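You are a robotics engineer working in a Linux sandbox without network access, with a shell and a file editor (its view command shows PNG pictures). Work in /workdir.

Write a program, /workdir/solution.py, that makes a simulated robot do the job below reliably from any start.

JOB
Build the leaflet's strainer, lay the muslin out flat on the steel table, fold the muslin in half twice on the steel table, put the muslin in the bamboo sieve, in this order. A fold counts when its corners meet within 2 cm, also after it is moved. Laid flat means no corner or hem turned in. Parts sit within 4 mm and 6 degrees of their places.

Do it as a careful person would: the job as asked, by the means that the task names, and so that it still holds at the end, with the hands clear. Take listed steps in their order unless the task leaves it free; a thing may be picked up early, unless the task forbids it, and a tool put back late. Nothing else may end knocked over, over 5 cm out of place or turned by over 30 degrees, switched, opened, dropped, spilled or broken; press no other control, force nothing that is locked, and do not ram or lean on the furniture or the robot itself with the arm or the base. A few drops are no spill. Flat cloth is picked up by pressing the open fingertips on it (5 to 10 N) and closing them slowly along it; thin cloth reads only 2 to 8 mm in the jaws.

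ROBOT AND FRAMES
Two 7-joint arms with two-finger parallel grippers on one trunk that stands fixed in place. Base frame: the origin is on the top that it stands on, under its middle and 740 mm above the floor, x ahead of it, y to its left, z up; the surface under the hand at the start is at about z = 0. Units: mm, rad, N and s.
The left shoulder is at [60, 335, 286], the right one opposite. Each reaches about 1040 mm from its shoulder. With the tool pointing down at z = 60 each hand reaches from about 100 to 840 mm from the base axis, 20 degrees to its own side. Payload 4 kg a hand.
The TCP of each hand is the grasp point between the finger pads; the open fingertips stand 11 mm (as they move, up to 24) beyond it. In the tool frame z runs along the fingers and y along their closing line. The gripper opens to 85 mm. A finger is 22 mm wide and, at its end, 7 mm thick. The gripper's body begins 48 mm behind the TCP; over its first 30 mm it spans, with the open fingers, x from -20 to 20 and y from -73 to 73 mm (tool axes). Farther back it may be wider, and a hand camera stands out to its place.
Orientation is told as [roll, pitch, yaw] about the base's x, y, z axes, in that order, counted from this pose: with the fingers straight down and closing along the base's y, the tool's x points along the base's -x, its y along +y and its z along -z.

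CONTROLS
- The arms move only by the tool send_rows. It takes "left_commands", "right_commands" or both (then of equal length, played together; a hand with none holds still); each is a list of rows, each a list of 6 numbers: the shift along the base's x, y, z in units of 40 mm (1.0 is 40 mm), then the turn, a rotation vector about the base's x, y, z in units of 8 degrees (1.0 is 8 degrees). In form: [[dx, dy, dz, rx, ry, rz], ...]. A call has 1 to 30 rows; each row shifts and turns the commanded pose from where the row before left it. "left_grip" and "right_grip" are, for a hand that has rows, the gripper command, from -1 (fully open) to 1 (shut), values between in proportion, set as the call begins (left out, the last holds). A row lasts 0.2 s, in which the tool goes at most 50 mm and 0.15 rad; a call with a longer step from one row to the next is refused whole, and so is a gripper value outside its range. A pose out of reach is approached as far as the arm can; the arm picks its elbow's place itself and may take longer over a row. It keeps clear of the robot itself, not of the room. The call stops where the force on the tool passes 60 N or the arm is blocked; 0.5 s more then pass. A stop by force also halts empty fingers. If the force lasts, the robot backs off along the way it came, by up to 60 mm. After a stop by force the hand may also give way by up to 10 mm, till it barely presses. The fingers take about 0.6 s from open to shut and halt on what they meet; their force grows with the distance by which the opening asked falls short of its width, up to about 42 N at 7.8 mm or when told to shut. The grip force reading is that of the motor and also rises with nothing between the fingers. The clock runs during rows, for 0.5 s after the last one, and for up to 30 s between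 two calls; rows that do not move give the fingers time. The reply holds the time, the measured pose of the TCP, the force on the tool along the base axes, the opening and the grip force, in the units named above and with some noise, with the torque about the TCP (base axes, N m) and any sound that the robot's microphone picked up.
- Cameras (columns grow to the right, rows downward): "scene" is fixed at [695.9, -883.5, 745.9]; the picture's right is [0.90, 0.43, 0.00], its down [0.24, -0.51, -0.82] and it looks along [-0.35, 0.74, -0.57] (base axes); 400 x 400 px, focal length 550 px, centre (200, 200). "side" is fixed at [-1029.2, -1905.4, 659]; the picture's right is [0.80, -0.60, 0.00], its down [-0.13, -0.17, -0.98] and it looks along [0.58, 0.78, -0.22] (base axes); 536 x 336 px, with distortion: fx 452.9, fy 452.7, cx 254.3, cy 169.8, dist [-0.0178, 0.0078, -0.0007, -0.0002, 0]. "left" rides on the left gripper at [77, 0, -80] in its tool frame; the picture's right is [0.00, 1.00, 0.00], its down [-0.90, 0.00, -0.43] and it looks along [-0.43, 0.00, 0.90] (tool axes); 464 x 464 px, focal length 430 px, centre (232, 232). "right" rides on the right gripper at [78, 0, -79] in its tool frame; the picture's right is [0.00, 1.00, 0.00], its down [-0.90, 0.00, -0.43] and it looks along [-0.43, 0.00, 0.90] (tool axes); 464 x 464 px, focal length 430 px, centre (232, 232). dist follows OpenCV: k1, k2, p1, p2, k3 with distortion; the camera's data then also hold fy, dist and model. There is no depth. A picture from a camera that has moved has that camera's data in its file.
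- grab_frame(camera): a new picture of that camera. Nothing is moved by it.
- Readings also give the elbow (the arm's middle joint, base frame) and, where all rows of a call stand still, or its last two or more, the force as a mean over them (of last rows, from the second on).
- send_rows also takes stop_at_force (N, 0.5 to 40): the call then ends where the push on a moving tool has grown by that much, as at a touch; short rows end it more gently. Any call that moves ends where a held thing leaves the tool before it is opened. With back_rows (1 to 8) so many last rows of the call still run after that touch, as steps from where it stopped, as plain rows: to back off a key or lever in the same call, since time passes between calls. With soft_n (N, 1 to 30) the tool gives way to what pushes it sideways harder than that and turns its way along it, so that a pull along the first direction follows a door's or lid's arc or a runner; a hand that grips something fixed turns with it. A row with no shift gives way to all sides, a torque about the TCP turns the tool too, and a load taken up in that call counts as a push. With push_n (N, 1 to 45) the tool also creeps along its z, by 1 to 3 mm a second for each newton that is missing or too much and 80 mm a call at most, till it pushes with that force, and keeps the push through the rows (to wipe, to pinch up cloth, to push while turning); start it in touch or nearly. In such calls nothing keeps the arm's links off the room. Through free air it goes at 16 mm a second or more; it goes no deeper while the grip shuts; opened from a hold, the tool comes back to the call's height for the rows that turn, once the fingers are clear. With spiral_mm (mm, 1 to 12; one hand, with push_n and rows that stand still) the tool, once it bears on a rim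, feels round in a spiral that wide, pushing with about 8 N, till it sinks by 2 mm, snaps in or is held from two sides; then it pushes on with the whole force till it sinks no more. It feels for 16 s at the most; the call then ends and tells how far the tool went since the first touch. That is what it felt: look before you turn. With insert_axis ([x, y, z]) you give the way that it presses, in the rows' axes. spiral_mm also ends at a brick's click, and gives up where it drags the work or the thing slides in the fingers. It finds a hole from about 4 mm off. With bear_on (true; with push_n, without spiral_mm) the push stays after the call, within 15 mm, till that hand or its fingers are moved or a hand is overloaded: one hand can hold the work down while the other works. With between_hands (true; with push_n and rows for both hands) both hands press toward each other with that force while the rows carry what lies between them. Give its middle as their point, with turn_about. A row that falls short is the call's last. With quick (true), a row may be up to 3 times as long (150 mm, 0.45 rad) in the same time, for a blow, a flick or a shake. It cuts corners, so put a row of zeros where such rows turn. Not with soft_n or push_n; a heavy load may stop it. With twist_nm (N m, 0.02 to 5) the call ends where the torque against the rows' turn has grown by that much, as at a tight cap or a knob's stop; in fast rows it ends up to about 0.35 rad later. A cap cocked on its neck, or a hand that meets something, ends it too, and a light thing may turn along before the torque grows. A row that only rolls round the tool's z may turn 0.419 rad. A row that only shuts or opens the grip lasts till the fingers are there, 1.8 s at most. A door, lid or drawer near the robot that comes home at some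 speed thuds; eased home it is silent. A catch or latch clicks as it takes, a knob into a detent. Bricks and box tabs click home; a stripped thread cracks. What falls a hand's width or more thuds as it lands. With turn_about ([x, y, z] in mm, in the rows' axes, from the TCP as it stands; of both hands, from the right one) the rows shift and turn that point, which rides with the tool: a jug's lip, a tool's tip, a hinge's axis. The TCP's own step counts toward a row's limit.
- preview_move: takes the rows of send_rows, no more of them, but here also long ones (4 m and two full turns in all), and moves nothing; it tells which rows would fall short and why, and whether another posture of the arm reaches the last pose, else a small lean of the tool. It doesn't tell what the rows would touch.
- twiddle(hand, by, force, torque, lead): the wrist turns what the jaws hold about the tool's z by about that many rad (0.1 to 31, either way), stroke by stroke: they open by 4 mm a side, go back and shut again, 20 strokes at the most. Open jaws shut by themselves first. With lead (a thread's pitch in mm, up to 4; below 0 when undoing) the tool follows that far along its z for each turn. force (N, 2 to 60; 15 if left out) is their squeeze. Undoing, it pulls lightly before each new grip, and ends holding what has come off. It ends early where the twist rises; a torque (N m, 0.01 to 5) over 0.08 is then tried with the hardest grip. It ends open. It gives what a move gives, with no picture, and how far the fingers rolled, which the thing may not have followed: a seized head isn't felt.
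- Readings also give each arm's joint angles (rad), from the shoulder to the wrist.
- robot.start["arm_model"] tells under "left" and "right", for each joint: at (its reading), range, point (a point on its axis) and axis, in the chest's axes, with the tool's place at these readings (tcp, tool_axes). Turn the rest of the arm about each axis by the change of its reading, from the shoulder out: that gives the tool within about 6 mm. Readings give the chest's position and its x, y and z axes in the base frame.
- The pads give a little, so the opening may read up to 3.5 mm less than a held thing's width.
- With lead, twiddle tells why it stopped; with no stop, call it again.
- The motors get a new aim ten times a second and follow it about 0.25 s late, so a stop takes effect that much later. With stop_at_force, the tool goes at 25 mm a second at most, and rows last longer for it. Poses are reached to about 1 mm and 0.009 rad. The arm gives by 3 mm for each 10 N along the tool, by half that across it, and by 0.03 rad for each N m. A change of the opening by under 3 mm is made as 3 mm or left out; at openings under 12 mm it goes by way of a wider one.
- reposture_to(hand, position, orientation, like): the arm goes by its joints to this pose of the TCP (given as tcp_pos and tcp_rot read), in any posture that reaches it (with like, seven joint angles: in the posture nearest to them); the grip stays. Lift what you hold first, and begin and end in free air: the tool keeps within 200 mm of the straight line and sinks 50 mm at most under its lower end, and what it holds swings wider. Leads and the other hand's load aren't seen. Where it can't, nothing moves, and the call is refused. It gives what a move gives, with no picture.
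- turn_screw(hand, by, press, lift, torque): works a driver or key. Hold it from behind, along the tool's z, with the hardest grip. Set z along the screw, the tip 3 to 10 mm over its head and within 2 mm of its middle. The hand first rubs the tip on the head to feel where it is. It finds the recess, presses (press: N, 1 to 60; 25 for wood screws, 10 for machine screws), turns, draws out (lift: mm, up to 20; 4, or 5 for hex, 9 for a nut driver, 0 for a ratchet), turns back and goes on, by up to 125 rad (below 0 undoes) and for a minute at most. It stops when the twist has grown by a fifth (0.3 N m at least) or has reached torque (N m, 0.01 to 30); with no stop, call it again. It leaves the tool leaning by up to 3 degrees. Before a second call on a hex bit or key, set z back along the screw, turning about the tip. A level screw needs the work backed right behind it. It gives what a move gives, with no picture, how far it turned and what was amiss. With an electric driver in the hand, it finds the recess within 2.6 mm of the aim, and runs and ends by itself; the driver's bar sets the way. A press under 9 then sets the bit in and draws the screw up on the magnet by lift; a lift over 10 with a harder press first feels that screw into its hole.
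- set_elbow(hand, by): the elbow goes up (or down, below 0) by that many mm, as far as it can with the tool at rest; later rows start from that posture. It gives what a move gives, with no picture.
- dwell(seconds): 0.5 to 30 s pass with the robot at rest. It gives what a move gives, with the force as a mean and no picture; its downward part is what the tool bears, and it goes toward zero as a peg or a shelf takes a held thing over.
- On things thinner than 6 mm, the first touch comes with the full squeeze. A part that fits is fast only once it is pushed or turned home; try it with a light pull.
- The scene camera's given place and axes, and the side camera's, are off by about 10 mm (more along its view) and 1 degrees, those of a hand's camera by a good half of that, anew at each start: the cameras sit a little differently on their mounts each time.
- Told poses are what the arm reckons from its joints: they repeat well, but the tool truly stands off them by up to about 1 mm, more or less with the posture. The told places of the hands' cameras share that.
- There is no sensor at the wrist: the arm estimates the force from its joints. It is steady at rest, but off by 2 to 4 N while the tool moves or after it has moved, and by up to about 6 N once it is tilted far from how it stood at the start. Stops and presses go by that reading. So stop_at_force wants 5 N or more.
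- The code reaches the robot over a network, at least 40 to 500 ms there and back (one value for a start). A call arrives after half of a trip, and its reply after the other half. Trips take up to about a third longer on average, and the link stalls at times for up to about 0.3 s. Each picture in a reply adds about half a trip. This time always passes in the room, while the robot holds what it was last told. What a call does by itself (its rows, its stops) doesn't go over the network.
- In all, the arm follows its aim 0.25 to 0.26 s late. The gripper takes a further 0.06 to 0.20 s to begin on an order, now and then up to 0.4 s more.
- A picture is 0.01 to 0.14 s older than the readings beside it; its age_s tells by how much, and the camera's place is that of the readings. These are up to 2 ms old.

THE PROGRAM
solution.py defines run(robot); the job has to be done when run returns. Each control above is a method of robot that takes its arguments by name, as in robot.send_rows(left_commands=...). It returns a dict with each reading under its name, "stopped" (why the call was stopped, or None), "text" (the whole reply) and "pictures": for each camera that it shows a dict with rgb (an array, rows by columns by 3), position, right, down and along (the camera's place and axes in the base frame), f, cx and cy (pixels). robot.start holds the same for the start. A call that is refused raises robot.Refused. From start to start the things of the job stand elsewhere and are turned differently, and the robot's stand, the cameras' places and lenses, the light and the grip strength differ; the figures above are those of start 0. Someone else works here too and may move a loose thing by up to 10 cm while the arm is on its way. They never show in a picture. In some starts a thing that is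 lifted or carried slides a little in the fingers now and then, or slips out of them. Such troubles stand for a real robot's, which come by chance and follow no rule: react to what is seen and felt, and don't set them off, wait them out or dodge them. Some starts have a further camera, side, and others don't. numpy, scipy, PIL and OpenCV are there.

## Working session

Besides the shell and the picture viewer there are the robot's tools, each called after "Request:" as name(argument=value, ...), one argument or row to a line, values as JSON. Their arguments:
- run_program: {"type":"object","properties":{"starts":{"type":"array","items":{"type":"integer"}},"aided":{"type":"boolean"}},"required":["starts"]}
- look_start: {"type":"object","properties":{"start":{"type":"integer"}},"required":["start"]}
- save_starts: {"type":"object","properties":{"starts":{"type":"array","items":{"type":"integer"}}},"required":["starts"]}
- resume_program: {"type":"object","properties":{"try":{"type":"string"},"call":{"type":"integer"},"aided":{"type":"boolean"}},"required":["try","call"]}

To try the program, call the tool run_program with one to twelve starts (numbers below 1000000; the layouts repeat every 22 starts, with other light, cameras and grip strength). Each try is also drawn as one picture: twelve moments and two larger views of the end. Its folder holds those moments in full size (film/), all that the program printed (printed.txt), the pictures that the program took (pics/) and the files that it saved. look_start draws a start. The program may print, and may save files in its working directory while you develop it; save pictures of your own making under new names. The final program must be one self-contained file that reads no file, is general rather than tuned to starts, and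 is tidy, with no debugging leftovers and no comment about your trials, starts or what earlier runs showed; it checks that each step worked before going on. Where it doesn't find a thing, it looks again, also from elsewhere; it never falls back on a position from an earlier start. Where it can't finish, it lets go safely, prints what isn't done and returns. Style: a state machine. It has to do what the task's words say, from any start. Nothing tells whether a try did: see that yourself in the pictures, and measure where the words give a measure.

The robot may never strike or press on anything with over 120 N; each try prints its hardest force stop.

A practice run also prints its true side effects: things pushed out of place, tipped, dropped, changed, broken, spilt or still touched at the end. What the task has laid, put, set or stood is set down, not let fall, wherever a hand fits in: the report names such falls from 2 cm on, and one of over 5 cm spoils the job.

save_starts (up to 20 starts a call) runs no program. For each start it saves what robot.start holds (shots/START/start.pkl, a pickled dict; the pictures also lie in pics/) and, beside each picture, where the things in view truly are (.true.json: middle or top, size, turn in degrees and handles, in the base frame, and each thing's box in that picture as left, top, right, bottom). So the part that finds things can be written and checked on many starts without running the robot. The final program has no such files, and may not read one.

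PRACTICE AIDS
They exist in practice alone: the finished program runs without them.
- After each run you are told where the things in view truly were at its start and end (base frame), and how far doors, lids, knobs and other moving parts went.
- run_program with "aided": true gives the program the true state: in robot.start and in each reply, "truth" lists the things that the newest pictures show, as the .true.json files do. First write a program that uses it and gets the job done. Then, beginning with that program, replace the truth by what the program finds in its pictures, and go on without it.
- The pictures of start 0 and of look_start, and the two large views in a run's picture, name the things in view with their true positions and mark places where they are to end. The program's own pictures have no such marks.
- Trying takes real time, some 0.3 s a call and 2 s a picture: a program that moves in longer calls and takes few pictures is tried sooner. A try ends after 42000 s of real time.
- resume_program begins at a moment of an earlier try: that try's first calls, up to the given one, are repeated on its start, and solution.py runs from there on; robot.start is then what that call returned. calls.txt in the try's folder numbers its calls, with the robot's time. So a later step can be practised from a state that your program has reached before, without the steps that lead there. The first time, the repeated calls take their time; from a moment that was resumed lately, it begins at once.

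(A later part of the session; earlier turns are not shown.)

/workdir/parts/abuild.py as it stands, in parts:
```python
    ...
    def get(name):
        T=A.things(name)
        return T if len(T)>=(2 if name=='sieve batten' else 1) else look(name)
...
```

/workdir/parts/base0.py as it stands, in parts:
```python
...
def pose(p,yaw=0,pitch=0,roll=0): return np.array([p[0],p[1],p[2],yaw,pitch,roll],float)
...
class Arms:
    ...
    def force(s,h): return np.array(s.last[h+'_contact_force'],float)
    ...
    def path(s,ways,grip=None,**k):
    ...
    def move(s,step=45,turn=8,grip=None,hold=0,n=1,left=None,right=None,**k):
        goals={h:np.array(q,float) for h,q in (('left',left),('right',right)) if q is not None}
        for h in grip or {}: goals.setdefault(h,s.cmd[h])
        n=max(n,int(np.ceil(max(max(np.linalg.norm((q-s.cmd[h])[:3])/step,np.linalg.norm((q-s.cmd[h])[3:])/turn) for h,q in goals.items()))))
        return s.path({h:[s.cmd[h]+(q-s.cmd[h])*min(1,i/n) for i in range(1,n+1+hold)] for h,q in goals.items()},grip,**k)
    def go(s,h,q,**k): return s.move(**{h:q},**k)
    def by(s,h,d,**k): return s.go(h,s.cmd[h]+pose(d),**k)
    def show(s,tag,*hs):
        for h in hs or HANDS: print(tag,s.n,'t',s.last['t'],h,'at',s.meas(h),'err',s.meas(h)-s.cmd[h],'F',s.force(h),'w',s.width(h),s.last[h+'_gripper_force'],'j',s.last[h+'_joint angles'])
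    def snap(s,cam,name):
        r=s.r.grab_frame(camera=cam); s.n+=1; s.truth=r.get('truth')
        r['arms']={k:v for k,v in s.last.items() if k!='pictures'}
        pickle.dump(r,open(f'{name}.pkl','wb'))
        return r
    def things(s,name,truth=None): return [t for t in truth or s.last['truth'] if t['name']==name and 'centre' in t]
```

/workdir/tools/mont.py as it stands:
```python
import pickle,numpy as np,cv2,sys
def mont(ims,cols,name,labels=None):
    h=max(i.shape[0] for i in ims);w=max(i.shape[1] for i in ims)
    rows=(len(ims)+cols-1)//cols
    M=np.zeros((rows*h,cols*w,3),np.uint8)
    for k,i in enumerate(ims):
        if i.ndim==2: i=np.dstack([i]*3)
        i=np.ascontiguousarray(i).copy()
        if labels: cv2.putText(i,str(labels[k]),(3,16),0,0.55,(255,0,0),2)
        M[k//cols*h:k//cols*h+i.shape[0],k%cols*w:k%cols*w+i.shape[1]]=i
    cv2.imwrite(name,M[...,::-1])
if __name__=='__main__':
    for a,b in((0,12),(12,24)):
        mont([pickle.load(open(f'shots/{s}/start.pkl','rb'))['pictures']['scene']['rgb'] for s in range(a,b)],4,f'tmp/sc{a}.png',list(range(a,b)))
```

Request:
run_program(
  starts=[0,1,4,8,13,20],
  aided=true,
)

```text
start 0: the program ran to its end; ended at 145 s after 69 calls; force stops 0; side effects: none; picture: runs/005_start0/film.png
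truly, at the start (base frame, mm): sieve batten middle [520.0, 203.0, 13.0], turned -94.0 degrees; sieve batten middle [342.0, 234.0, 13.0], turned -103.0 degrees; bamboo sieve middle [162.0, 147.0, 21.0], turned 3.0 degrees; muslin middle [270.0, -79.0, 14.0], its own corners [[385.0, -82.0, 1.0], [323.0, -18.0, 2.0], [193.0, -106.0, 1.0], [182.0, -171.0, 1.0]], 24% lying open; steel table top [320.0, -54.0, 0.0], turned 90.0 degrees; bamboo sieve top [162.0, 147.0, 4.0], turned -177.0 degrees; light switch rocker middle [734.0, 150.0, 453.0], turned to 7.0 degrees (shut -7.0, open 7.0); strainer leaflet middle [612.0, -175.0, 133.0], turned -95.0 degrees; blue syrup pan middle [340.0, -370.0, 38.0], turned 0.0 degrees
truly, at the end (base frame, mm): sieve batten middle [340.0, -315.0, 79.0], turned 0.0 degrees; sieve batten middle [341.0, -425.0, 79.0], turned 0.0 degrees; bamboo sieve middle [342.0, -369.0, 104.0], turned 0.0 degrees; muslin middle [270.0, -79.0, 14.0], its own corners [[385.0, -82.0, 1.0], [323.0, -18.0, 2.0], [193.0, -106.0, 1.0], [182.0, -171.0, 1.0]], 24% lying open; steel table top [320.0, -54.0, 0.0], turned 90.0 degrees; bamboo sieve top [342.0, -369.0, 87.0], turned 180.0 degrees; blue syrup pan middle [340.0, -370.0, 38.0], turned 0.0 degrees; strainer leaflet middle [612.0, -175.0, 133.0], turned -95.0 degrees
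truly, parts that move: light switch rocker turns from -7 (shut) to 7 (open) degrees: 7 at the start, 7 to 7 on the way, 7 at the end
centre': [341.0, -425.0, 79.0], 'size': [267.0, 24.0, 26.0], 'yaw': 0.0, 'tilt': 0, 'foot_top_z': [66.0, 92.0]}]
shut 39 t 85.2 left at [520.  202.5  27.3  86.1   0.2   0.1] err [ 0.  -0.5  0.3  0.1  0.2  0.1] F [-0.6  0.4  2.4] w 15.2 41.8 j [0.103, 0.785, -0.253, 1.735, 0.288, 0.658, 1.124]
shut 50 t 105.0 right at [ 341.1  235.1   28.1 -103.    24.9   -0.2] err [-0.9  1.1 -0.9 -0.  -0.1 -0.2] F [ 0.1 -1.1  2.2] w 14.8 41.6 j [0.813, 0.902, -0.382, 1.635, 0.6, 0.264, -0.202]
held {'name': 'sieve batten', 'centre': [339.0, -315.0, 95.0], 'size': [267.0, 24.0, 26.0], 'yaw': 0.0, 'tilt': 0, 'foot_top_z': [82.0, 108.0]}
   ! 56 ["stopped in row 11 (right hand): the force on the tool changed by as much as was asked; the commanded pose now lies on the row's line, as far along as the tool got"]
   stopped stopped in row 11 (right hand): the force on the tool changed by as much as was asked; the commanded pose now lies on the row's line, as far along as the tool got
touch 56 t 116.6 right at [ 338.9 -314.7   94.1    0.1   25.     0. ] err [0. 0. 0. 0. 0. 0.] F [-1.1 -0.5  0.3] w 14.8 41.6 j [-0.716, 1.168, -1.407, 1.93, 0.845, 1.491, 2.082]
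[{'name': 'sieve batten', 'centre': [340.0, -315.0, 79.0], 'size': [267.0, 24.0, 26.0], 'yaw': 0.0, 'tilt': 0, 'foot_top_z': [66.0, 92.0]}, {'name': 'sieve batten', 'centre': [341.0, -425.0, 79.0], 'size': [267.0, 24.0, 26.0], 'yaw': 0.0, 'tilt': 0, 'foot_top_z': [66.0, 92.0]}]
shut 62 t 127.3 right at [167.2  43.7  34.4   3.1   0.   -0.1] err [-0.2  0.6 -0.6  0.1  0.  -0.1] F [-1.2 -1.8 -0.4] w 6.8 42.4 j [0.651, 0.918, -0.995, 2.023, 1.079, 0.859, 0.908]
hover 64 t 132.8 right at [ 340.  -474.   144.7   -0.1    0.     0. ] err [ 0.   0.  -0.3 -0.1  0.   0. ] F [-0.5 -1.  -1. ] w 6.8 41.7 j [-1.377, 1.084, -1.74, 2.14, 1.072, 1.445, 2.368]
[{'name': 'bamboo sieve', 'centre': [341.0, -370.0, 131.0], 'size': [216.0, 216.0, 42.0], 'yaw': 0.0, 'tilt': 0, 'foot_top_z': [109.0, 152.0]}]
   ! 65 ["stopped in row 18 (right hand): the force on the tool changed by as much as was asked; the commanded pose now lies on the row's line, as far along as the tool got"]
   stopped stopped in row 18 (right hand): the force on the tool changed by as much as was asked; the commanded pose now lies on the row's line, as far along as the tool got
touch 65 t 137.2 right at [ 340.7 -473.8  117.4    0.     0.     0.1] err [0. 0. 0. 0. 0. 0.] F [-0.2 -1.  -1. ] w 6.8 42.1 j [-1.358, 1.122, -1.677, 2.175, 1.14, 1.401, 2.335]
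calls 69
127.11367559432983

start 1: the program ran to its end; ended at 95 s after 49 calls; force stops 0; side effects: none; picture: runs/005_start1/film.png
truly, at the start (base frame, mm): sieve batten middle [402.0, 360.0, 13.0], turned -88.0 degrees; sieve batten middle [502.0, 361.0, 13.0], turned -74.0 degrees; bamboo sieve middle [261.0, 332.0, 21.0], turned 0.0 degrees; muslin middle [304.0, 47.0, 17.0], its own corners [[406.0, 7.0, 1.0], [360.0, 85.0, 2.0], [201.0, 85.0, 1.0], [269.0, -52.0, 1.0]], 20% lying open; steel table top [270.0, 46.0, 0.0], turned 90.0 degrees; bamboo sieve top [261.0, 332.0, 4.0], turned -180.0 degrees; strainer leaflet middle [545.0, -37.0, 133.0], turned -93.0 degrees; light switch rocker middle [684.0, 250.0, 453.0], turned to 7.0 degrees (shut -7.0, open 7.0); blue syrup pan middle [290.0, -270.0, 38.0], turned 0.0 degrees
truly, at the end (base frame, mm): sieve batten middle [290.0, -325.0, 79.0], turned 0.0 degrees; sieve batten middle [291.0, -215.0, 79.0], turned 0.0 degrees; bamboo sieve middle [290.0, -270.0, 104.0], turned 0.0 degrees; muslin middle [304.0, 47.0, 17.0], its own corners [[406.0, 7.0, 1.0], [360.0, 85.0, 2.0], [201.0, 85.0, 1.0], [269.0, -52.0, 1.0]], 20% lying open; steel table top [270.0, 46.0, 0.0], turned 90.0 degrees; bamboo sieve top [290.0, -270.0, 87.0], turned -180.0 degrees; strainer leaflet middle [545.0, -37.0, 133.0], turned -93.0 degrees; light switch rocker middle [684.0, 250.0, 453.0], turned to 7.0 degrees (shut -7.0, open 7.0); blue syrup pan middle [290.0, -270.0, 38.0], turned 0.0 degrees
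truly, parts that move: light switch rocker turns from -7 (shut) to 7 (open) degrees: 7 at the start, 7 to 7 on the way, 7 at the end
ieve batten', 'centre': [502.0, 361.0, 13.0], 'size': [267.0, 24.0, 26.0], 'yaw': -74.0, 'tilt': 0, 'foot_top_z': [0.0, 26.0]}]
shut 19 t 38.2 left at [500.8 360.7  25.7 106.   -0.1  -0.1] err [-1.2 -0.3 -1.3 -0.  -0.1 -0.1] F [ 0.4  0.3 -0.2] w 15.2 43.8 j [0.169, 0.737, 0.358, 1.881, -0.428, 0.599, 1.752]
shut 30 t 56.9 right at [402.  359.   28.2 -87.8  25.   -0.3] err [ 1.  -1.  -0.8  0.2 -0.  -0.3] F [ 1.9 -0.6  0.3] w 15.2 43.3 j [0.948, 1.154, -0.164, 0.927, -0.155, 0.717, 0.721]
held {'name': 'sieve batten', 'centre': [289.0, -215.0, 92.0], 'size': [267.0, 24.0, 26.0], 'yaw': 0.0, 'tilt': 1, 'foot_top_z': [78.0, 107.0]}
   ! 36 ["stopped in row 9 (right hand): the force on the tool changed by as much as was asked; the commanded pose now lies on the row's line, as far along as the tool got"]
   stopped stopped in row 9 (right hand): the force on the tool changed by as much as was asked; the commanded pose now lies on the row's line, as far along as the tool got
touch 36 t 68.0 right at [ 291.5 -215.7   96.4    0.2   24.7    0. ] err [0. 0. 0. 0. 0. 0.] F [-2.1  2.2 -0.9] w 14.8 44.2 j [-0.173, 0.658, -0.681, 2.04, 0.244, 0.979, 2.487]
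[{'name': 'sieve batten', 'centre': [290.0, -325.0, 79.0], 'size': [267.0, 24.0, 26.0], 'yaw': 0.0, 'tilt': 0, 'foot_top_z': [66.0, 92.0]}, {'name': 'sieve batten', 'centre': [291.0, -215.0, 79.0], 'size': [267.0, 24.0, 26.0], 'yaw': 0.0, 'tilt': 0, 'foot_top_z': [66.0, 92.0]}]
shut 42 t 78.3 right at [256.4 227.9  35.1   0.8   0.2  -0.1] err [-0.4 -0.1  0.1 -0.2  0.2 -0.1] F [0.6 0.  0.6] w 6.8 43.8 j [0.99, 1.009, -0.496, 1.257, 0.496, 0.998, 1.6]
hover 44 t 84.2 right at [ 289.7 -374.   146.6    0.2    0.1   -0.1] err [-0.3  0.   1.6  0.2  0.1 -0.1] F [ 0.1 -0.4 -4.1] w 6.8 43.8 j [-0.991, 0.187, -0.894, 2.361, 0.236, 0.679, 3.067]
[{'name': 'bamboo sieve', 'centre': [290.0, -269.0, 128.0], 'size': [216.0, 216.0, 42.0], 'yaw': 0.0, 'tilt': 0, 'foot_top_z': [106.0, 150.0]}]
   ! 45 ["stopped in row 14 (right hand): the force on the tool changed by as much as was asked; the commanded pose now lies on the row's line, as far along as the tool got"]
   stopped stopped in row 14 (right hand): the force on the tool changed by as much as was asked; the commanded pose now lies on the row's line, as far along as the tool got
touch 45 t 87.8 right at [ 289.8 -374.   122.2    0.3    0.     0. ] err [0. 0. 0. 0. 0. 0.] F [ 0.8  0.2 -3.1] w 6.8 43.6 j [-1.044, 0.335, -1.033, 2.402, 0.504, 0.625, 2.761]
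calls 49
86.57803130149841

start 4: the program ran to its end; ended at 102 s after 49 calls; force stops 0; side effects: none; picture: runs/005_start4/film.png
truly, at the start (base frame, mm): sieve batten middle [460.0, 294.0, 13.0], turned -87.0 degrees; sieve batten middle [596.0, 264.0, 13.0], turned -66.0 degrees; bamboo sieve middle [284.0, 243.0, 21.0], turned 165.0 degrees; muslin middle [324.0, -47.0, 14.0], its own corners [[443.0, -45.0, 1.0], [369.0, 4.0, 1.0], [231.0, -73.0, 1.0], [270.0, -164.0, 1.0]], 26% lying open; steel table top [320.0, -4.0, 0.0], turned 90.0 degrees; bamboo sieve top [284.0, 243.0, 4.0], turned -15.0 degrees; strainer leaflet middle [591.0, -132.0, 133.0], turned -88.0 degrees; blue syrup pan middle [340.0, -320.0, 38.0], turned 0.0 degrees; light switch rocker middle [734.0, 200.0, 453.0], turned to 7.0 degrees (shut -7.0, open 7.0)
truly, at the end (base frame, mm): sieve batten middle [340.0, -375.0, 79.0], turned 0.0 degrees; sieve batten middle [340.0, -265.0, 79.0], turned 0.0 degrees; bamboo sieve middle [339.0, -320.0, 104.0], turned 180.0 degrees; muslin middle [324.0, -47.0, 14.0], its own corners [[443.0, -45.0, 1.0], [369.0, 4.0, 1.0], [231.0, -73.0, 1.0], [270.0, -164.0, 1.0]], 26% lying open; steel table top [320.0, -4.0, 0.0], turned 90.0 degrees; bamboo sieve top [339.0, -320.0, 87.0], turned 180.0 degrees; strainer leaflet middle [591.0, -132.0, 133.0], turned -88.0 degrees; blue syrup pan middle [340.0, -320.0, 38.0], turned 0.0 degrees
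truly, parts that move: light switch rocker turns from -7 (shut) to 7 (open) degrees: 7 at the start, 7 to 7 on the way, 7 at the end
sieve batten', 'centre': [596.0, 264.0, 13.0], 'size': [267.0, 24.0, 26.0], 'yaw': -66.0, 'tilt': 0, 'foot_top_z': [0.0, 26.0]}]
shut 19 t 41.4 left at [595.3 264.7  27.9 114.    0.    0. ] err [-0.7  0.7  0.9  0.   0.   0. ] F [-0.1 -0.9 -0.2] w 15.3 44.4 j [0.276, 0.867, 0.272, 1.511, -0.29, 0.803, 1.258]
shut 30 t 62.8 right at [460.1 293.6  29.2 -87.2  25.   -0.2] err [ 0.1 -0.4  0.2 -0.2  0.  -0.2] F [-0.6  0.8  2.4] w 15.3 44.2 j [0.723, 1.134, -0.38, 1.03, 0.058, 0.689, 0.747]
held {'name': 'sieve batten', 'centre': [339.0, -265.0, 95.0], 'size': [267.0, 24.0, 26.0], 'yaw': 0.0, 'tilt': 0, 'foot_top_z': [82.0, 108.0]}
   ! 36 ["stopped in row 11 (right hand): the force on the tool changed by as much as was asked; the commanded pose now lies on the row's line, as far along as the tool got"]
   stopped stopped in row 11 (right hand): the force on the tool changed by as much as was asked; the commanded pose now lies on the row's line, as far along as the tool got
touch 36 t 74.0 right at [ 340.5 -265.2   95.4   -0.2   25.    -0.2] err [0. 0. 0. 0. 0. 0.] F [-0.9  0.2  2.2] w 14.7 44.9 j [-0.415, 0.806, -0.887, 1.913, 0.466, 1.15, 2.421]
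[{'name': 'sieve batten', 'centre': [340.0, -375.0, 79.0], 'size': [267.0, 24.0, 26.0], 'yaw': 0.0, 'tilt': 0, 'foot_top_z': [66.0, 92.0]}, {'name': 'sieve batten', 'centre': [340.0, -265.0, 79.0], 'size': [267.0, 24.0, 26.0], 'yaw': 0.0, 'tilt': 0, 'foot_top_z': [66.0, 92.0]}]
shut 42 t 85.8 right at [257.4 142.6  35.3 -14.9   0.1   0. ] err [0.3 0.1 0.3 0.1 0.1 0. ] F [-0.7 -0.2  1.1] w 7.2 44.3 j [0.829, 0.899, -0.588, 1.592, 0.618, 0.845, 1.216]
hover 44 t 91.0 right at [ 340.5 -424.3  146.     0.    -0.1    0.1] err [ 0.5 -0.3  1.   0.  -0.1  0.1] F [ 0.2  0.2 -1. ] w 6.9 44.3 j [-1.164, 0.433, -1.082, 2.194, 0.536, 0.808, 2.875]
[{'name': 'bamboo sieve', 'centre': [339.0, -320.0, 131.0], 'size': [216.0, 216.0, 42.0], 'yaw': 180.0, 'tilt': 0, 'foot_top_z': [110.0, 153.0]}]
   ! 45 ["stopped in row 17 (right hand): the force on the tool changed by as much as was asked; the commanded pose now lies on the row's line, as far along as the tool got"]
   stopped stopped in row 17 (right hand): the force on the tool changed by as much as was asked; the commanded pose now lies on the row's line, as far along as the tool got
touch 45 t 95.2 right at [ 340.7 -424.5  118.3    0.     0.     0.1] err [0. 0. 0. 0. 0. 0.] F [-0.7  1.1  0.2] w 6.9 44.4 j [-1.107, 0.511, -1.04, 2.234, 0.665, 0.747, 2.749]
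calls 49
93.87315082550049

start 8: the program ran to its end; ended at 105 s after 49 calls; force stops 0; side effects: none; picture: runs/005_start8/film.png
truly, at the start (base frame, mm): sieve batten middle [455.0, 307.0, 13.0], turned -90.0 degrees; sieve batten middle [605.0, 271.0, 13.0], turned -72.0 degrees; bamboo sieve middle [269.0, 246.0, 21.0], turned 28.0 degrees; muslin middle [327.0, -68.0, 15.0], its own corners [[445.0, -82.0, 1.0], [393.0, -8.0, 1.0], [276.0, -82.0, 4.0], [253.0, -160.0, 1.0]], 24% lying open; steel table top [320.0, -4.0, 0.0], turned 90.0 degrees; bamboo sieve top [269.0, 246.0, 4.0], turned -152.0 degrees; strainer leaflet middle [608.0, -121.0, 133.0], turned -95.0 degrees; light switch rocker middle [734.0, 200.0, 453.0], turned to 7.0 degrees (shut -7.0, open 7.0); blue syrup pan middle [340.0, -320.0, 38.0], turned 0.0 degrees
truly, at the end (base frame, mm): sieve batten middle [339.0, -375.0, 79.0], turned 0.0 degrees; sieve batten middle [340.0, -265.0, 79.0], turned 0.0 degrees; bamboo sieve middle [340.0, -318.0, 104.0], turned 90.0 degrees; muslin middle [327.0, -68.0, 15.0], its own corners [[445.0, -82.0, 1.0], [393.0, -8.0, 1.0], [276.0, -82.0, 4.0], [253.0, -160.0, 1.0]], 24% lying open; steel table top [320.0, -4.0, 0.0], turned 90.0 degrees; bamboo sieve top [340.0, -318.0, 87.0], turned 180.0 degrees; strainer leaflet middle [608.0, -121.0, 133.0], turned -95.0 degrees; blue syrup pan middle [340.0, -320.0, 38.0], turned 0.0 degrees
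truly, parts that move: light switch rocker turns from -7 (shut) to 7 (open) degrees: 7 at the start, 7 to 7 on the way, 7 at the end
eve batten', 'centre': [605.0, 271.0, 13.0], 'size': [267.0, 24.0, 26.0], 'yaw': -72.0, 'tilt': 0, 'foot_top_z': [0.0, 26.0]}]
shut 19 t 40.3 left at [604.1 272.1  28.2 108.1   0.    0. ] err [-0.9  1.1  1.2  0.1  0.   0. ] F [-0.5 -0.8  0.1] w 15.2 22.4 j [0.253, 0.878, 0.262, 1.48, -0.276, 0.82, 1.363]
shut 30 t 62.2 right at [453.1 306.6  29.6 -89.9  25.3   0. ] err [-0.9 -0.4  0.6  0.1  0.3  0. ] F [-0.1  0.9 -1.6] w 14.7 23.5 j [0.782, 1.122, -0.298, 1.031, -0.017, 0.661, 0.716]
held {'name': 'sieve batten', 'centre': [339.0, -266.0, 91.0], 'size': [267.0, 24.0, 26.0], 'yaw': 0.0, 'tilt': 0, 'foot_top_z': [77.0, 105.0]}
   ! 36 ["stopped in row 9 (right hand): the force on the tool changed by as much as was asked; the commanded pose now lies on the row's line, as far along as the tool got"]
   stopped stopped in row 9 (right hand): the force on the tool changed by as much as was asked; the commanded pose now lies on the row's line, as far along as the tool got
touch 36 t 75.2 right at [ 340.9 -265.3   98.9   -0.1   24.9   -0.1] err [0. 0. 0. 0. 0. 0.] F [ 0.  -0.8  1.5] w 14.7 22.6 j [-0.394, 0.777, -0.843, 1.913, 0.426, 1.138, 2.464]
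[{'name': 'sieve batten', 'centre': [339.0, -375.0, 79.0], 'size': [267.0, 24.0, 26.0], 'yaw': 0.0, 'tilt': 0, 'foot_top_z': [66.0, 92.0]}, {'name': 'sieve batten', 'centre': [340.0, -265.0, 79.0], 'size': [267.0, 24.0, 26.0], 'yaw': 0.0, 'tilt': 0, 'foot_top_z': [66.0, 92.0]}]
shut 42 t 86.3 right at [176.5 196.5  35.4 -62.    0.1   0.1] err [-0.7 -0.7  0.4  0.   0.1  0.1] F [0.  0.8 1.5] w 7.1 22.6 j [1.143, 0.883, -0.365, 1.496, 0.384, 0.831, 0.415]
hover 44 t 92.9 right at [ 339.7 -423.5  144.2   -0.1   -0.2    0. ] err [-0.3  0.5 -0.8 -0.1 -0.2  0. ] F [-1.1 -0.4 -2.4] w 6.9 23.0 j [-0.998, 0.337, -0.829, 2.206, 0.372, 0.737, 3.058]
[{'name': 'bamboo sieve', 'centre': [339.0, -319.0, 129.0], 'size': [216.0, 216.0, 42.0], 'yaw': 90.0, 'tilt': 1, 'foot_top_z': [106.0, 151.0]}]
   ! 45 ["stopped in row 17 (right hand): the force on the tool changed by as much as was asked; the commanded pose now lies on the row's line, as far along as the tool got"]
   stopped stopped in row 17 (right hand): the force on the tool changed by as much as was asked; the commanded pose now lies on the row's line, as far along as the tool got
touch 45 t 97.0 right at [ 340.5 -423.3  118.6   -0.1    0.     0.3] err [0. 0. 0. 0. 0. 0.] F [ 0.4 -0.4  0.1] w 6.9 22.7 j [-1.077, 0.487, -0.99, 2.236, 0.62, 0.726, 2.796]
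calls 49
97.57716774940491

start 13: the program ran to its end; ended at 91 s after 48 calls; force stops 0; side effects: none; picture: runs/005_start13/film.png
truly, at the start (base frame, mm): sieve batten middle [451.0, 262.0, 13.0], turned -89.0 degrees; sieve batten middle [556.0, 225.0, 13.0], turned -65.0 degrees; bamboo sieve middle [273.0, 264.0, 21.0], turned 12.0 degrees; muslin middle [288.0, 19.0, 16.0], its own corners [[396.0, 32.0, 4.0], [325.0, 86.0, 1.0], [246.0, -22.0, 12.0], [278.0, -93.0, 1.0]], 23% lying open; steel table top [320.0, -4.0, 0.0], turned 90.0 degrees; bamboo sieve top [273.0, 264.0, 4.0], turned -168.0 degrees; strainer leaflet middle [607.0, -159.0, 133.0], turned -96.0 degrees; blue syrup pan middle [340.0, -320.0, 38.0], turned 0.0 degrees; light switch rocker middle [734.0, 200.0, 453.0], turned to 7.0 degrees (shut -7.0, open 7.0)
truly, at the end (base frame, mm): sieve batten middle [341.0, -375.0, 79.0], turned 0.0 degrees; sieve batten middle [340.0, -265.0, 79.0], turned 0.0 degrees; bamboo sieve middle [339.0, -320.0, 104.0], turned 0.0 degrees; muslin middle [288.0, 19.0, 16.0], its own corners [[396.0, 32.0, 4.0], [325.0, 86.0, 1.0], [246.0, -22.0, 12.0], [278.0, -93.0, 1.0]], 23% lying open; steel table top [320.0, -4.0, 0.0], turned 90.0 degrees; bamboo sieve top [339.0, -320.0, 87.0], turned -180.0 degrees; strainer leaflet middle [607.0, -159.0, 133.0], turned -96.0 degrees; blue syrup pan middle [340.0, -320.0, 38.0], turned 0.0 degrees
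truly, parts that move: light switch rocker turns from -7 (shut) to 7 (open) degrees: 7 at the start, 7 to 7 on the way, 7 at the end
ve batten', 'centre': [556.0, 225.0, 13.0], 'size': [267.0, 24.0, 26.0], 'yaw': -65.0, 'tilt': 0, 'foot_top_z': [0.0, 26.0]}]
shut 18 t 34.3 left at [556.  224.5  27.3 114.9   0.2  -0.1] err [ 0.  -0.5  0.3 -0.1  0.2 -0.1] F [-2.  -1.1 -0.5] w 15.2 39.3 j [0.089, 0.819, -0.19, 1.632, 0.213, 0.707, 0.752]
shut 29 t 53.3 right at [450.6 262.1  29.3 -88.9  25.3  -0.1] err [-0.4  0.1  0.3  0.1  0.3 -0.1] F [-0.1  1.5 -1.5] w 14.9 39.4 j [0.668, 1.072, -0.41, 1.208, 0.098, 0.574, 0.703]
held {'name': 'sieve batten', 'centre': [339.0, -265.0, 94.0], 'size': [267.0, 24.0, 26.0], 'yaw': 0.0, 'tilt': 0, 'foot_top_z': [81.0, 107.0]}
   ! 35 ["stopped in row 10 (right hand): the force on the tool changed by as much as was asked; the commanded pose now lies on the row's line, as far along as the tool got"]
   stopped stopped in row 10 (right hand): the force on the tool changed by as much as was asked; the commanded pose now lies on the row's line, as far along as the tool got
touch 35 t 64.6 right at [ 340.1 -265.    95.2   -0.1   25.3    0. ] err [0. 0. 0. 0. 0. 0.] F [0.3 1.2 0.4] w 14.9 39.4 j [-0.454, 0.853, -0.965, 1.908, 0.517, 1.185, 2.36]
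[{'name': 'sieve batten', 'centre': [341.0, -375.0, 79.0], 'size': [267.0, 24.0, 26.0], 'yaw': 0.0, 'tilt': 0, 'foot_top_z': [66.0, 92.0]}, {'name': 'sieve batten', 'centre': [340.0, -265.0, 79.0], 'size': [267.0, 24.0, 26.0], 'yaw': 0.0, 'tilt': 0, 'foot_top_z': [66.0, 92.0]}]
shut 41 t 75.5 right at [295.4 162.   35.1  12.    0.2   0.1] err [ 0.8 -0.3  0.1 -0.   0.2  0.1] F [ 0.6  1.1 -1.3] w 7.1 39.3 j [0.724, 1.009, -0.754, 1.454, 0.763, 0.988, 1.676]
hover 43 t 80.6 right at [ 340.4 -425.1  145.9    0.1    0.    -0.3] err [ 0.4 -1.1  0.9  0.1  0.  -0.3] F [-0.2  1.1 -2.1] w 6.8 38.6 j [-1.206, 0.483, -1.173, 2.194, 0.616, 0.848, 2.784]
[{'name': 'bamboo sieve', 'centre': [339.0, -321.0, 131.0], 'size': [216.0, 216.0, 42.0], 'yaw': 0.0, 'tilt': 1, 'foot_top_z': [108.0, 153.0]}]
   ! 44 ["stopped in row 17 (right hand): the force on the tool changed by as much as was asked; the commanded pose now lies on the row's line, as far along as the tool got"]
   stopped stopped in row 17 (right hand): the force on the tool changed by as much as was asked; the commanded pose now lies on the row's line, as far along as the tool got
touch 44 t 84.5 right at [ 340.5 -424.3  118.5    0.1    0.1    0. ] err [0. 0. 0. 0. 0. 0.] F [ 1.5  0.9 -0.5] w 6.8 39.0 j [-1.126, 0.534, -1.082, 2.232, 0.702, 0.771, 2.707]
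calls 48
83.96415615081787

start 20: the program ran to its end; ended at 86 s after 48 calls; force stops 0; side effects: none; picture: runs/005_start20/film.png
truly, at the start (base frame, mm): sieve batten middle [379.0, 173.0, 13.0], turned -89.0 degrees; sieve batten middle [500.0, 260.0, 13.0], turned -119.0 degrees; bamboo sieve middle [156.0, 148.0, 21.0], turned 91.0 degrees; muslin middle [295.0, -52.0, 15.0], its own corners [[404.0, -29.0, 12.0], [305.0, 64.0, 10.0], [294.0, -114.0, 29.0], [330.0, -192.0, 1.0]], 24% lying open; steel table top [270.0, -54.0, 0.0], turned 90.0 degrees; bamboo sieve top [156.0, 148.0, 4.0], turned -89.0 degrees; light switch rocker middle [684.0, 150.0, 453.0], turned to 7.0 degrees (shut -7.0, open 7.0); strainer leaflet middle [538.0, -112.0, 133.0], turned -87.0 degrees; blue syrup pan middle [290.0, -370.0, 38.0], turned 0.0 degrees
truly, at the end (base frame, mm): sieve batten middle [290.0, -425.0, 79.0], turned 0.0 degrees; sieve batten middle [289.0, -315.0, 79.0], turned 0.0 degrees; bamboo sieve middle [289.0, -371.0, 104.0], turned 90.0 degrees; muslin middle [295.0, -52.0, 15.0], its own corners [[404.0, -29.0, 12.0], [305.0, 64.0, 10.0], [294.0, -114.0, 29.0], [330.0, -192.0, 1.0]], 24% lying open; steel table top [270.0, -54.0, 0.0], turned 90.0 degrees; bamboo sieve top [289.0, -371.0, 87.0], turned 180.0 degrees; strainer leaflet middle [538.0, -112.0, 133.0], turned -87.0 degrees; blue syrup pan middle [290.0, -370.0, 38.0], turned 0.0 degrees
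truly, parts that move: light switch rocker turns from -7 (shut) to 7 (open) degrees: 7 at the start, 7 to 7 on the way, 7 at the end
ve batten', 'centre': [500.0, 260.0, 13.0], 'size': [267.0, 24.0, 26.0], 'yaw': -119.0, 'tilt': 0, 'foot_top_z': [0.0, 26.0]}]
shut 18 t 32.1 left at [498.9 260.3  27.9  61.   -0.2   0. ] err [-1.1  0.3  0.9 -0.  -0.2  0. ] F [-0.5  1.6 -0.6] w 14.8 40.8 j [-0.005, 0.737, -0.241, 1.855, 0.302, 0.585, 1.649]
shut 29 t 50.5 right at [377.7 173.6  29.2 -88.9  24.8   0.1] err [-1.3  0.6  0.2  0.1 -0.2  0.1] F [-0.1 -0.2 -0.9] w 15.1 40.7 j [0.559, 0.909, -0.492, 1.686, 0.297, 0.295, 0.504]
held {'name': 'sieve batten', 'centre': [290.0, -315.0, 95.0], 'size': [267.0, 24.0, 26.0], 'yaw': 0.0, 'tilt': 0, 'foot_top_z': [82.0, 108.0]}
   ! 35 ["stopped in row 11 (right hand): the force on the tool changed by as much as was asked; the commanded pose now lies on the row's line, as far along as the tool got"]
   stopped stopped in row 11 (right hand): the force on the tool changed by as much as was asked; the commanded pose now lies on the row's line, as far along as the tool got
touch 35 t 60.4 right at [ 288.8 -315.    94.8   -0.1   24.9   -0.1] err [0. 0. 0. 0. 0. 0.] F [0.5 1.1 0. ] w 14.8 41.0 j [-0.728, 0.962, -1.248, 2.096, 0.717, 1.251, 2.173]
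[{'name': 'sieve batten', 'centre': [290.0, -425.0, 79.0], 'size': [267.0, 24.0, 26.0], 'yaw': 0.0, 'tilt': 0, 'foot_top_z': [66.0, 92.0]}, {'name': 'sieve batten', 'centre': [289.0, -315.0, 79.0], 'size': [267.0, 24.0, 26.0], 'yaw': 0.0, 'tilt': 0, 'foot_top_z': [66.0, 92.0]}]
shut 41 t 71.0 right at [158.   43.2  34.8   0.9   0.    0.3] err [ 0.2 -0.8 -0.2 -0.1  0.   0.3] F [-1.8  0.7 -1.4] w 6.8 40.7 j [0.78, 0.799, -0.785, 2.04, 0.916, 0.691, 0.984]
hover 43 t 75.9 right at [ 289.4 -475.2  145.2   -0.1    0.     0. ] err [-0.6 -1.2  0.2 -0.1  0.   0. ] F [-1.5  1.5 -1.7] w 6.8 40.7 j [-1.541, 0.972, -1.742, 2.26, 0.998, 1.319, 2.443]
[{'name': 'bamboo sieve', 'centre': [289.0, -371.0, 131.0], 'size': [216.0, 216.0, 42.0], 'yaw': 90.0, 'tilt': 0, 'foot_top_z': [109.0, 153.0]}]
   ! 44 ["stopped in row 17 (right hand): the force on the tool changed by as much as was asked; the commanded pose now lies on the row's line, as far along as the tool got"]
   stopped stopped in row 17 (right hand): the force on the tool changed by as much as was asked; the commanded pose now lies on the row's line, as far along as the tool got
touch 44 t 80.0 right at [ 289.8 -475.2  117.9    0.     0.     0.1] err [0. 0. 0. 0. 0. 0.] F [-1.5  1.2 -2.5] w 6.8 40.3 j [-1.508, 1.011, -1.665, 2.3, 1.08, 1.269, 2.396]
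calls 48
80.70226216316223
```

```bash
cd /workdir; cat > tools/pk.py <<'E'
import sys,pickle,cv2,numpy as np,glob,os
sys.path.insert(0,'tools')
from mont import mont
cols=int(sys.argv[1]); sc=float(sys.argv[2]); names=sys.argv[3:]
ims=[]
for n in names:
    r=pickle.load(open(n,'rb'))
    cam,p=list(r['pictures'].items())[0]
    im=cv2.resize(p['rgb'],None,fx=sc,fy=sc,interpolation=cv2.INTER_CUBIC if sc>1 else cv2.INTER_AREA)
    for t in r.get('truth') or []:
        for i,c in enumerate(t.get('own_corners',[])):
            d=np.array(c)-p['position']; z=d@p['along']
            if z>0: cv2.circle(im,(int(sc*(p['cx']+p['f']*(d@p['right'])/z)),int(sc*(p['cy']+p['f']*(d@p['down'])/z))),4,[(255,0,0),(0,200,0),(0,0,255),(255,0,255)][i],1)
    if cam in('left','right'): im=im[::-1,::-1]
    ims.append(im)
mont(ims,cols,'tmp/v.png',[n.split('/')[-2][-7:]+' '+os.path.basename(n)[:-4] for n in names])
E
python3 tools/pk.py 3 1.2 runs/005*/done.pkl
```

```text
(no output)
```

View /workdir/tmp/v.png

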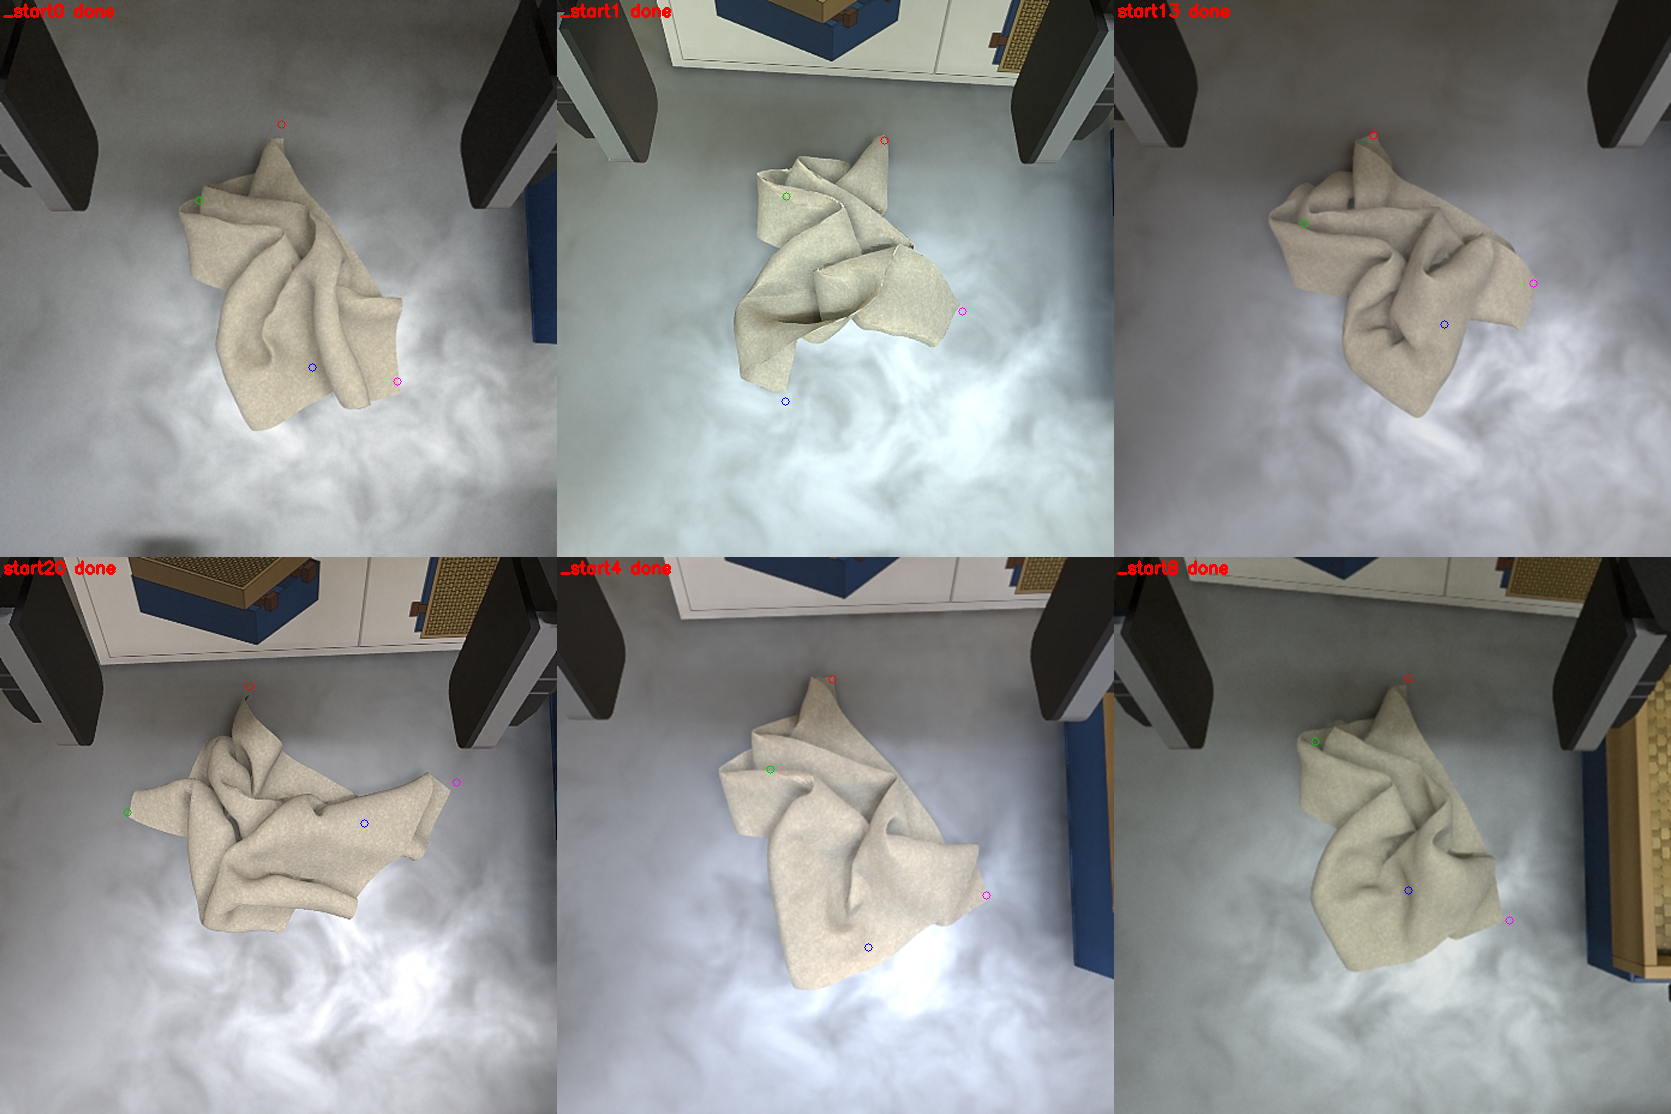

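```bash
cd /workdir; cat >> parts/base0.py <<'E'
import builtins
_f=open('log.txt','w')
def print(*a): builtins.print(*a,file=_f,flush=True)
def cloth(A,tag=''):
    T=A.things('muslin')
    if not T: print(tag,'no muslin'); return None
    m=T[0]; print(tag,A.n,'t',A.last['t'],'real %.0f'%(time.time()-T0),m['own_corners'],m['top_z'],m['lies_open']); return np.array(m['own_corners'])
T0=time.time()
def pinch(A,h,p,yaw,w=40,pitch=0,steps=(20,0),push=6):
    A.go(h,pose((p[0],p[1],90),yaw,pitch),grip={h:w})
    A.go(h,pose((p[0],p[1],32),yaw,pitch))
    A.by(h,(0,0,-20),step=3,stop_at_force=5); A.show('touch',h)
    A.by(h,(0,0,0),n=3,push_n=push); A.show('push',h)
    A.snap(h,f'p{A.n:03d}')
    for s in steps:
        A.move(grip={h:s},n=2,push_n=push); A.show('close',h)
    A.snap(h,f'p{A.n:03d}')
E
cat parts/base0.py > solution.py; cat >> solution.py <<'E'
def run(robot):
    A=Arms(robot); C=cloth(A); m=np.array(A.things('muslin')[0]['centre'])
    def inw(c,d): 
        v=(m-c)[:2]; return c[:2]+v/np.linalg.norm(v)*d
    pinch(A,'right',inw(C[3],15),-45)
    A.by('right',(0,0,15));cloth(A)
    A.go('left',pose((400,100,200),90,0))
    pinch(A,'left',inw(C[0],15),90)
    A.by('left',(0,0,15));cloth(A)
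    A.snap('scene',f'p{A.n:03d}')
    A.move(left=pose((420,-30,340),90),right=pose((190,-30,340),-45),step=25);A.show('up');cloth(A)
    for c in ('scene','left','right'): A.snap(c,f'p{A.n:03d}')
    for i in range(6):
        A.move(left=A.cmd['left']+pose((5,0,0)),right=A.cmd['right']-pose((5,0,0)),hold=2);A.show('stretch');cloth(A)
        if A.force('right')[0]-A.force('left')[0]>8: break
    for c in ('scene','side'): A.snap(c,f'p{A.n:03d}')
    A.move(left=A.cmd['left']+pose((0,-100,0)),right=A.cmd['right']+pose((0,-100,0)),step=25)
    A.move(left=A.cmd['left']+pose((0,370,-300)),right=A.cmd['right']+pose((0,370,-300)),step=20);A.show('laid');cloth(A)
    A.snap('scene',f'p{A.n:03d}')
    A.move(grip={'left':40,'right':40});cloth(A)
    A.move(left=A.cmd['left']+pose((0,0,100)),right=A.cmd['right']+pose((0,0,100)));cloth(A)
    A.move(left=pose((300,450,300),90),right=pose((300,80,400),0,20),grip={'right':85});cloth(A)
    A.snap('right',f'p{A.n:03d}')
E
```

```text
(no output)
```

Request:
resume_program(
  try="005_start0",
  call=68,
  aided=true,
)

```text
start 0: the program ran to its end; ended at 209 s after 39 calls; force stops 0; side effects: none; picture: runs/006_start0/film.png
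truly, at the start (base frame, mm): sieve batten middle [520.0, 203.0, 13.0], turned -94.0 degrees; sieve batten middle [342.0, 234.0, 13.0], turned -103.0 degrees; bamboo sieve middle [162.0, 147.0, 21.0], turned 3.0 degrees; muslin middle [270.0, -79.0, 14.0], its own corners [[385.0, -82.0, 1.0], [323.0, -18.0, 2.0], [193.0, -106.0, 1.0], [182.0, -171.0, 1.0]], 24% lying open; steel table top [320.0, -54.0, 0.0], turned 90.0 degrees; bamboo sieve top [162.0, 147.0, 4.0], turned -177.0 degrees; light switch rocker middle [734.0, 150.0, 453.0], turned to 7.0 degrees (shut -7.0, open 7.0); strainer leaflet middle [612.0, -175.0, 133.0], turned -95.0 degrees; blue syrup pan middle [340.0, -370.0, 38.0], turned 0.0 degrees
truly, at the end (base frame, mm): sieve batten middle [340.0, -315.0, 79.0], turned 0.0 degrees; sieve batten middle [341.0, -425.0, 79.0], turned 0.0 degrees; bamboo sieve middle [342.0, -369.0, 104.0], turned 0.0 degrees; muslin middle [436.0, 80.0, 8.0], its own corners [[469.0, 256.0, 5.0], [452.0, -4.0, 5.0], [344.0, -26.0, 1.0], [479.0, -14.0, 7.0]], 33% lying open; steel table top [320.0, -54.0, 0.0], turned 90.0 degrees; bamboo sieve top [342.0, -369.0, 87.0], turned 180.0 degrees; light switch rocker middle [734.0, 150.0, 453.0], turned to 7.0 degrees (shut -7.0, open 7.0)
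truly, parts that move: light switch rocker turns from -7 (shut) to 7 (open) degrees: 7 at the start, 7 to 7 on the way, 7 at the end
```

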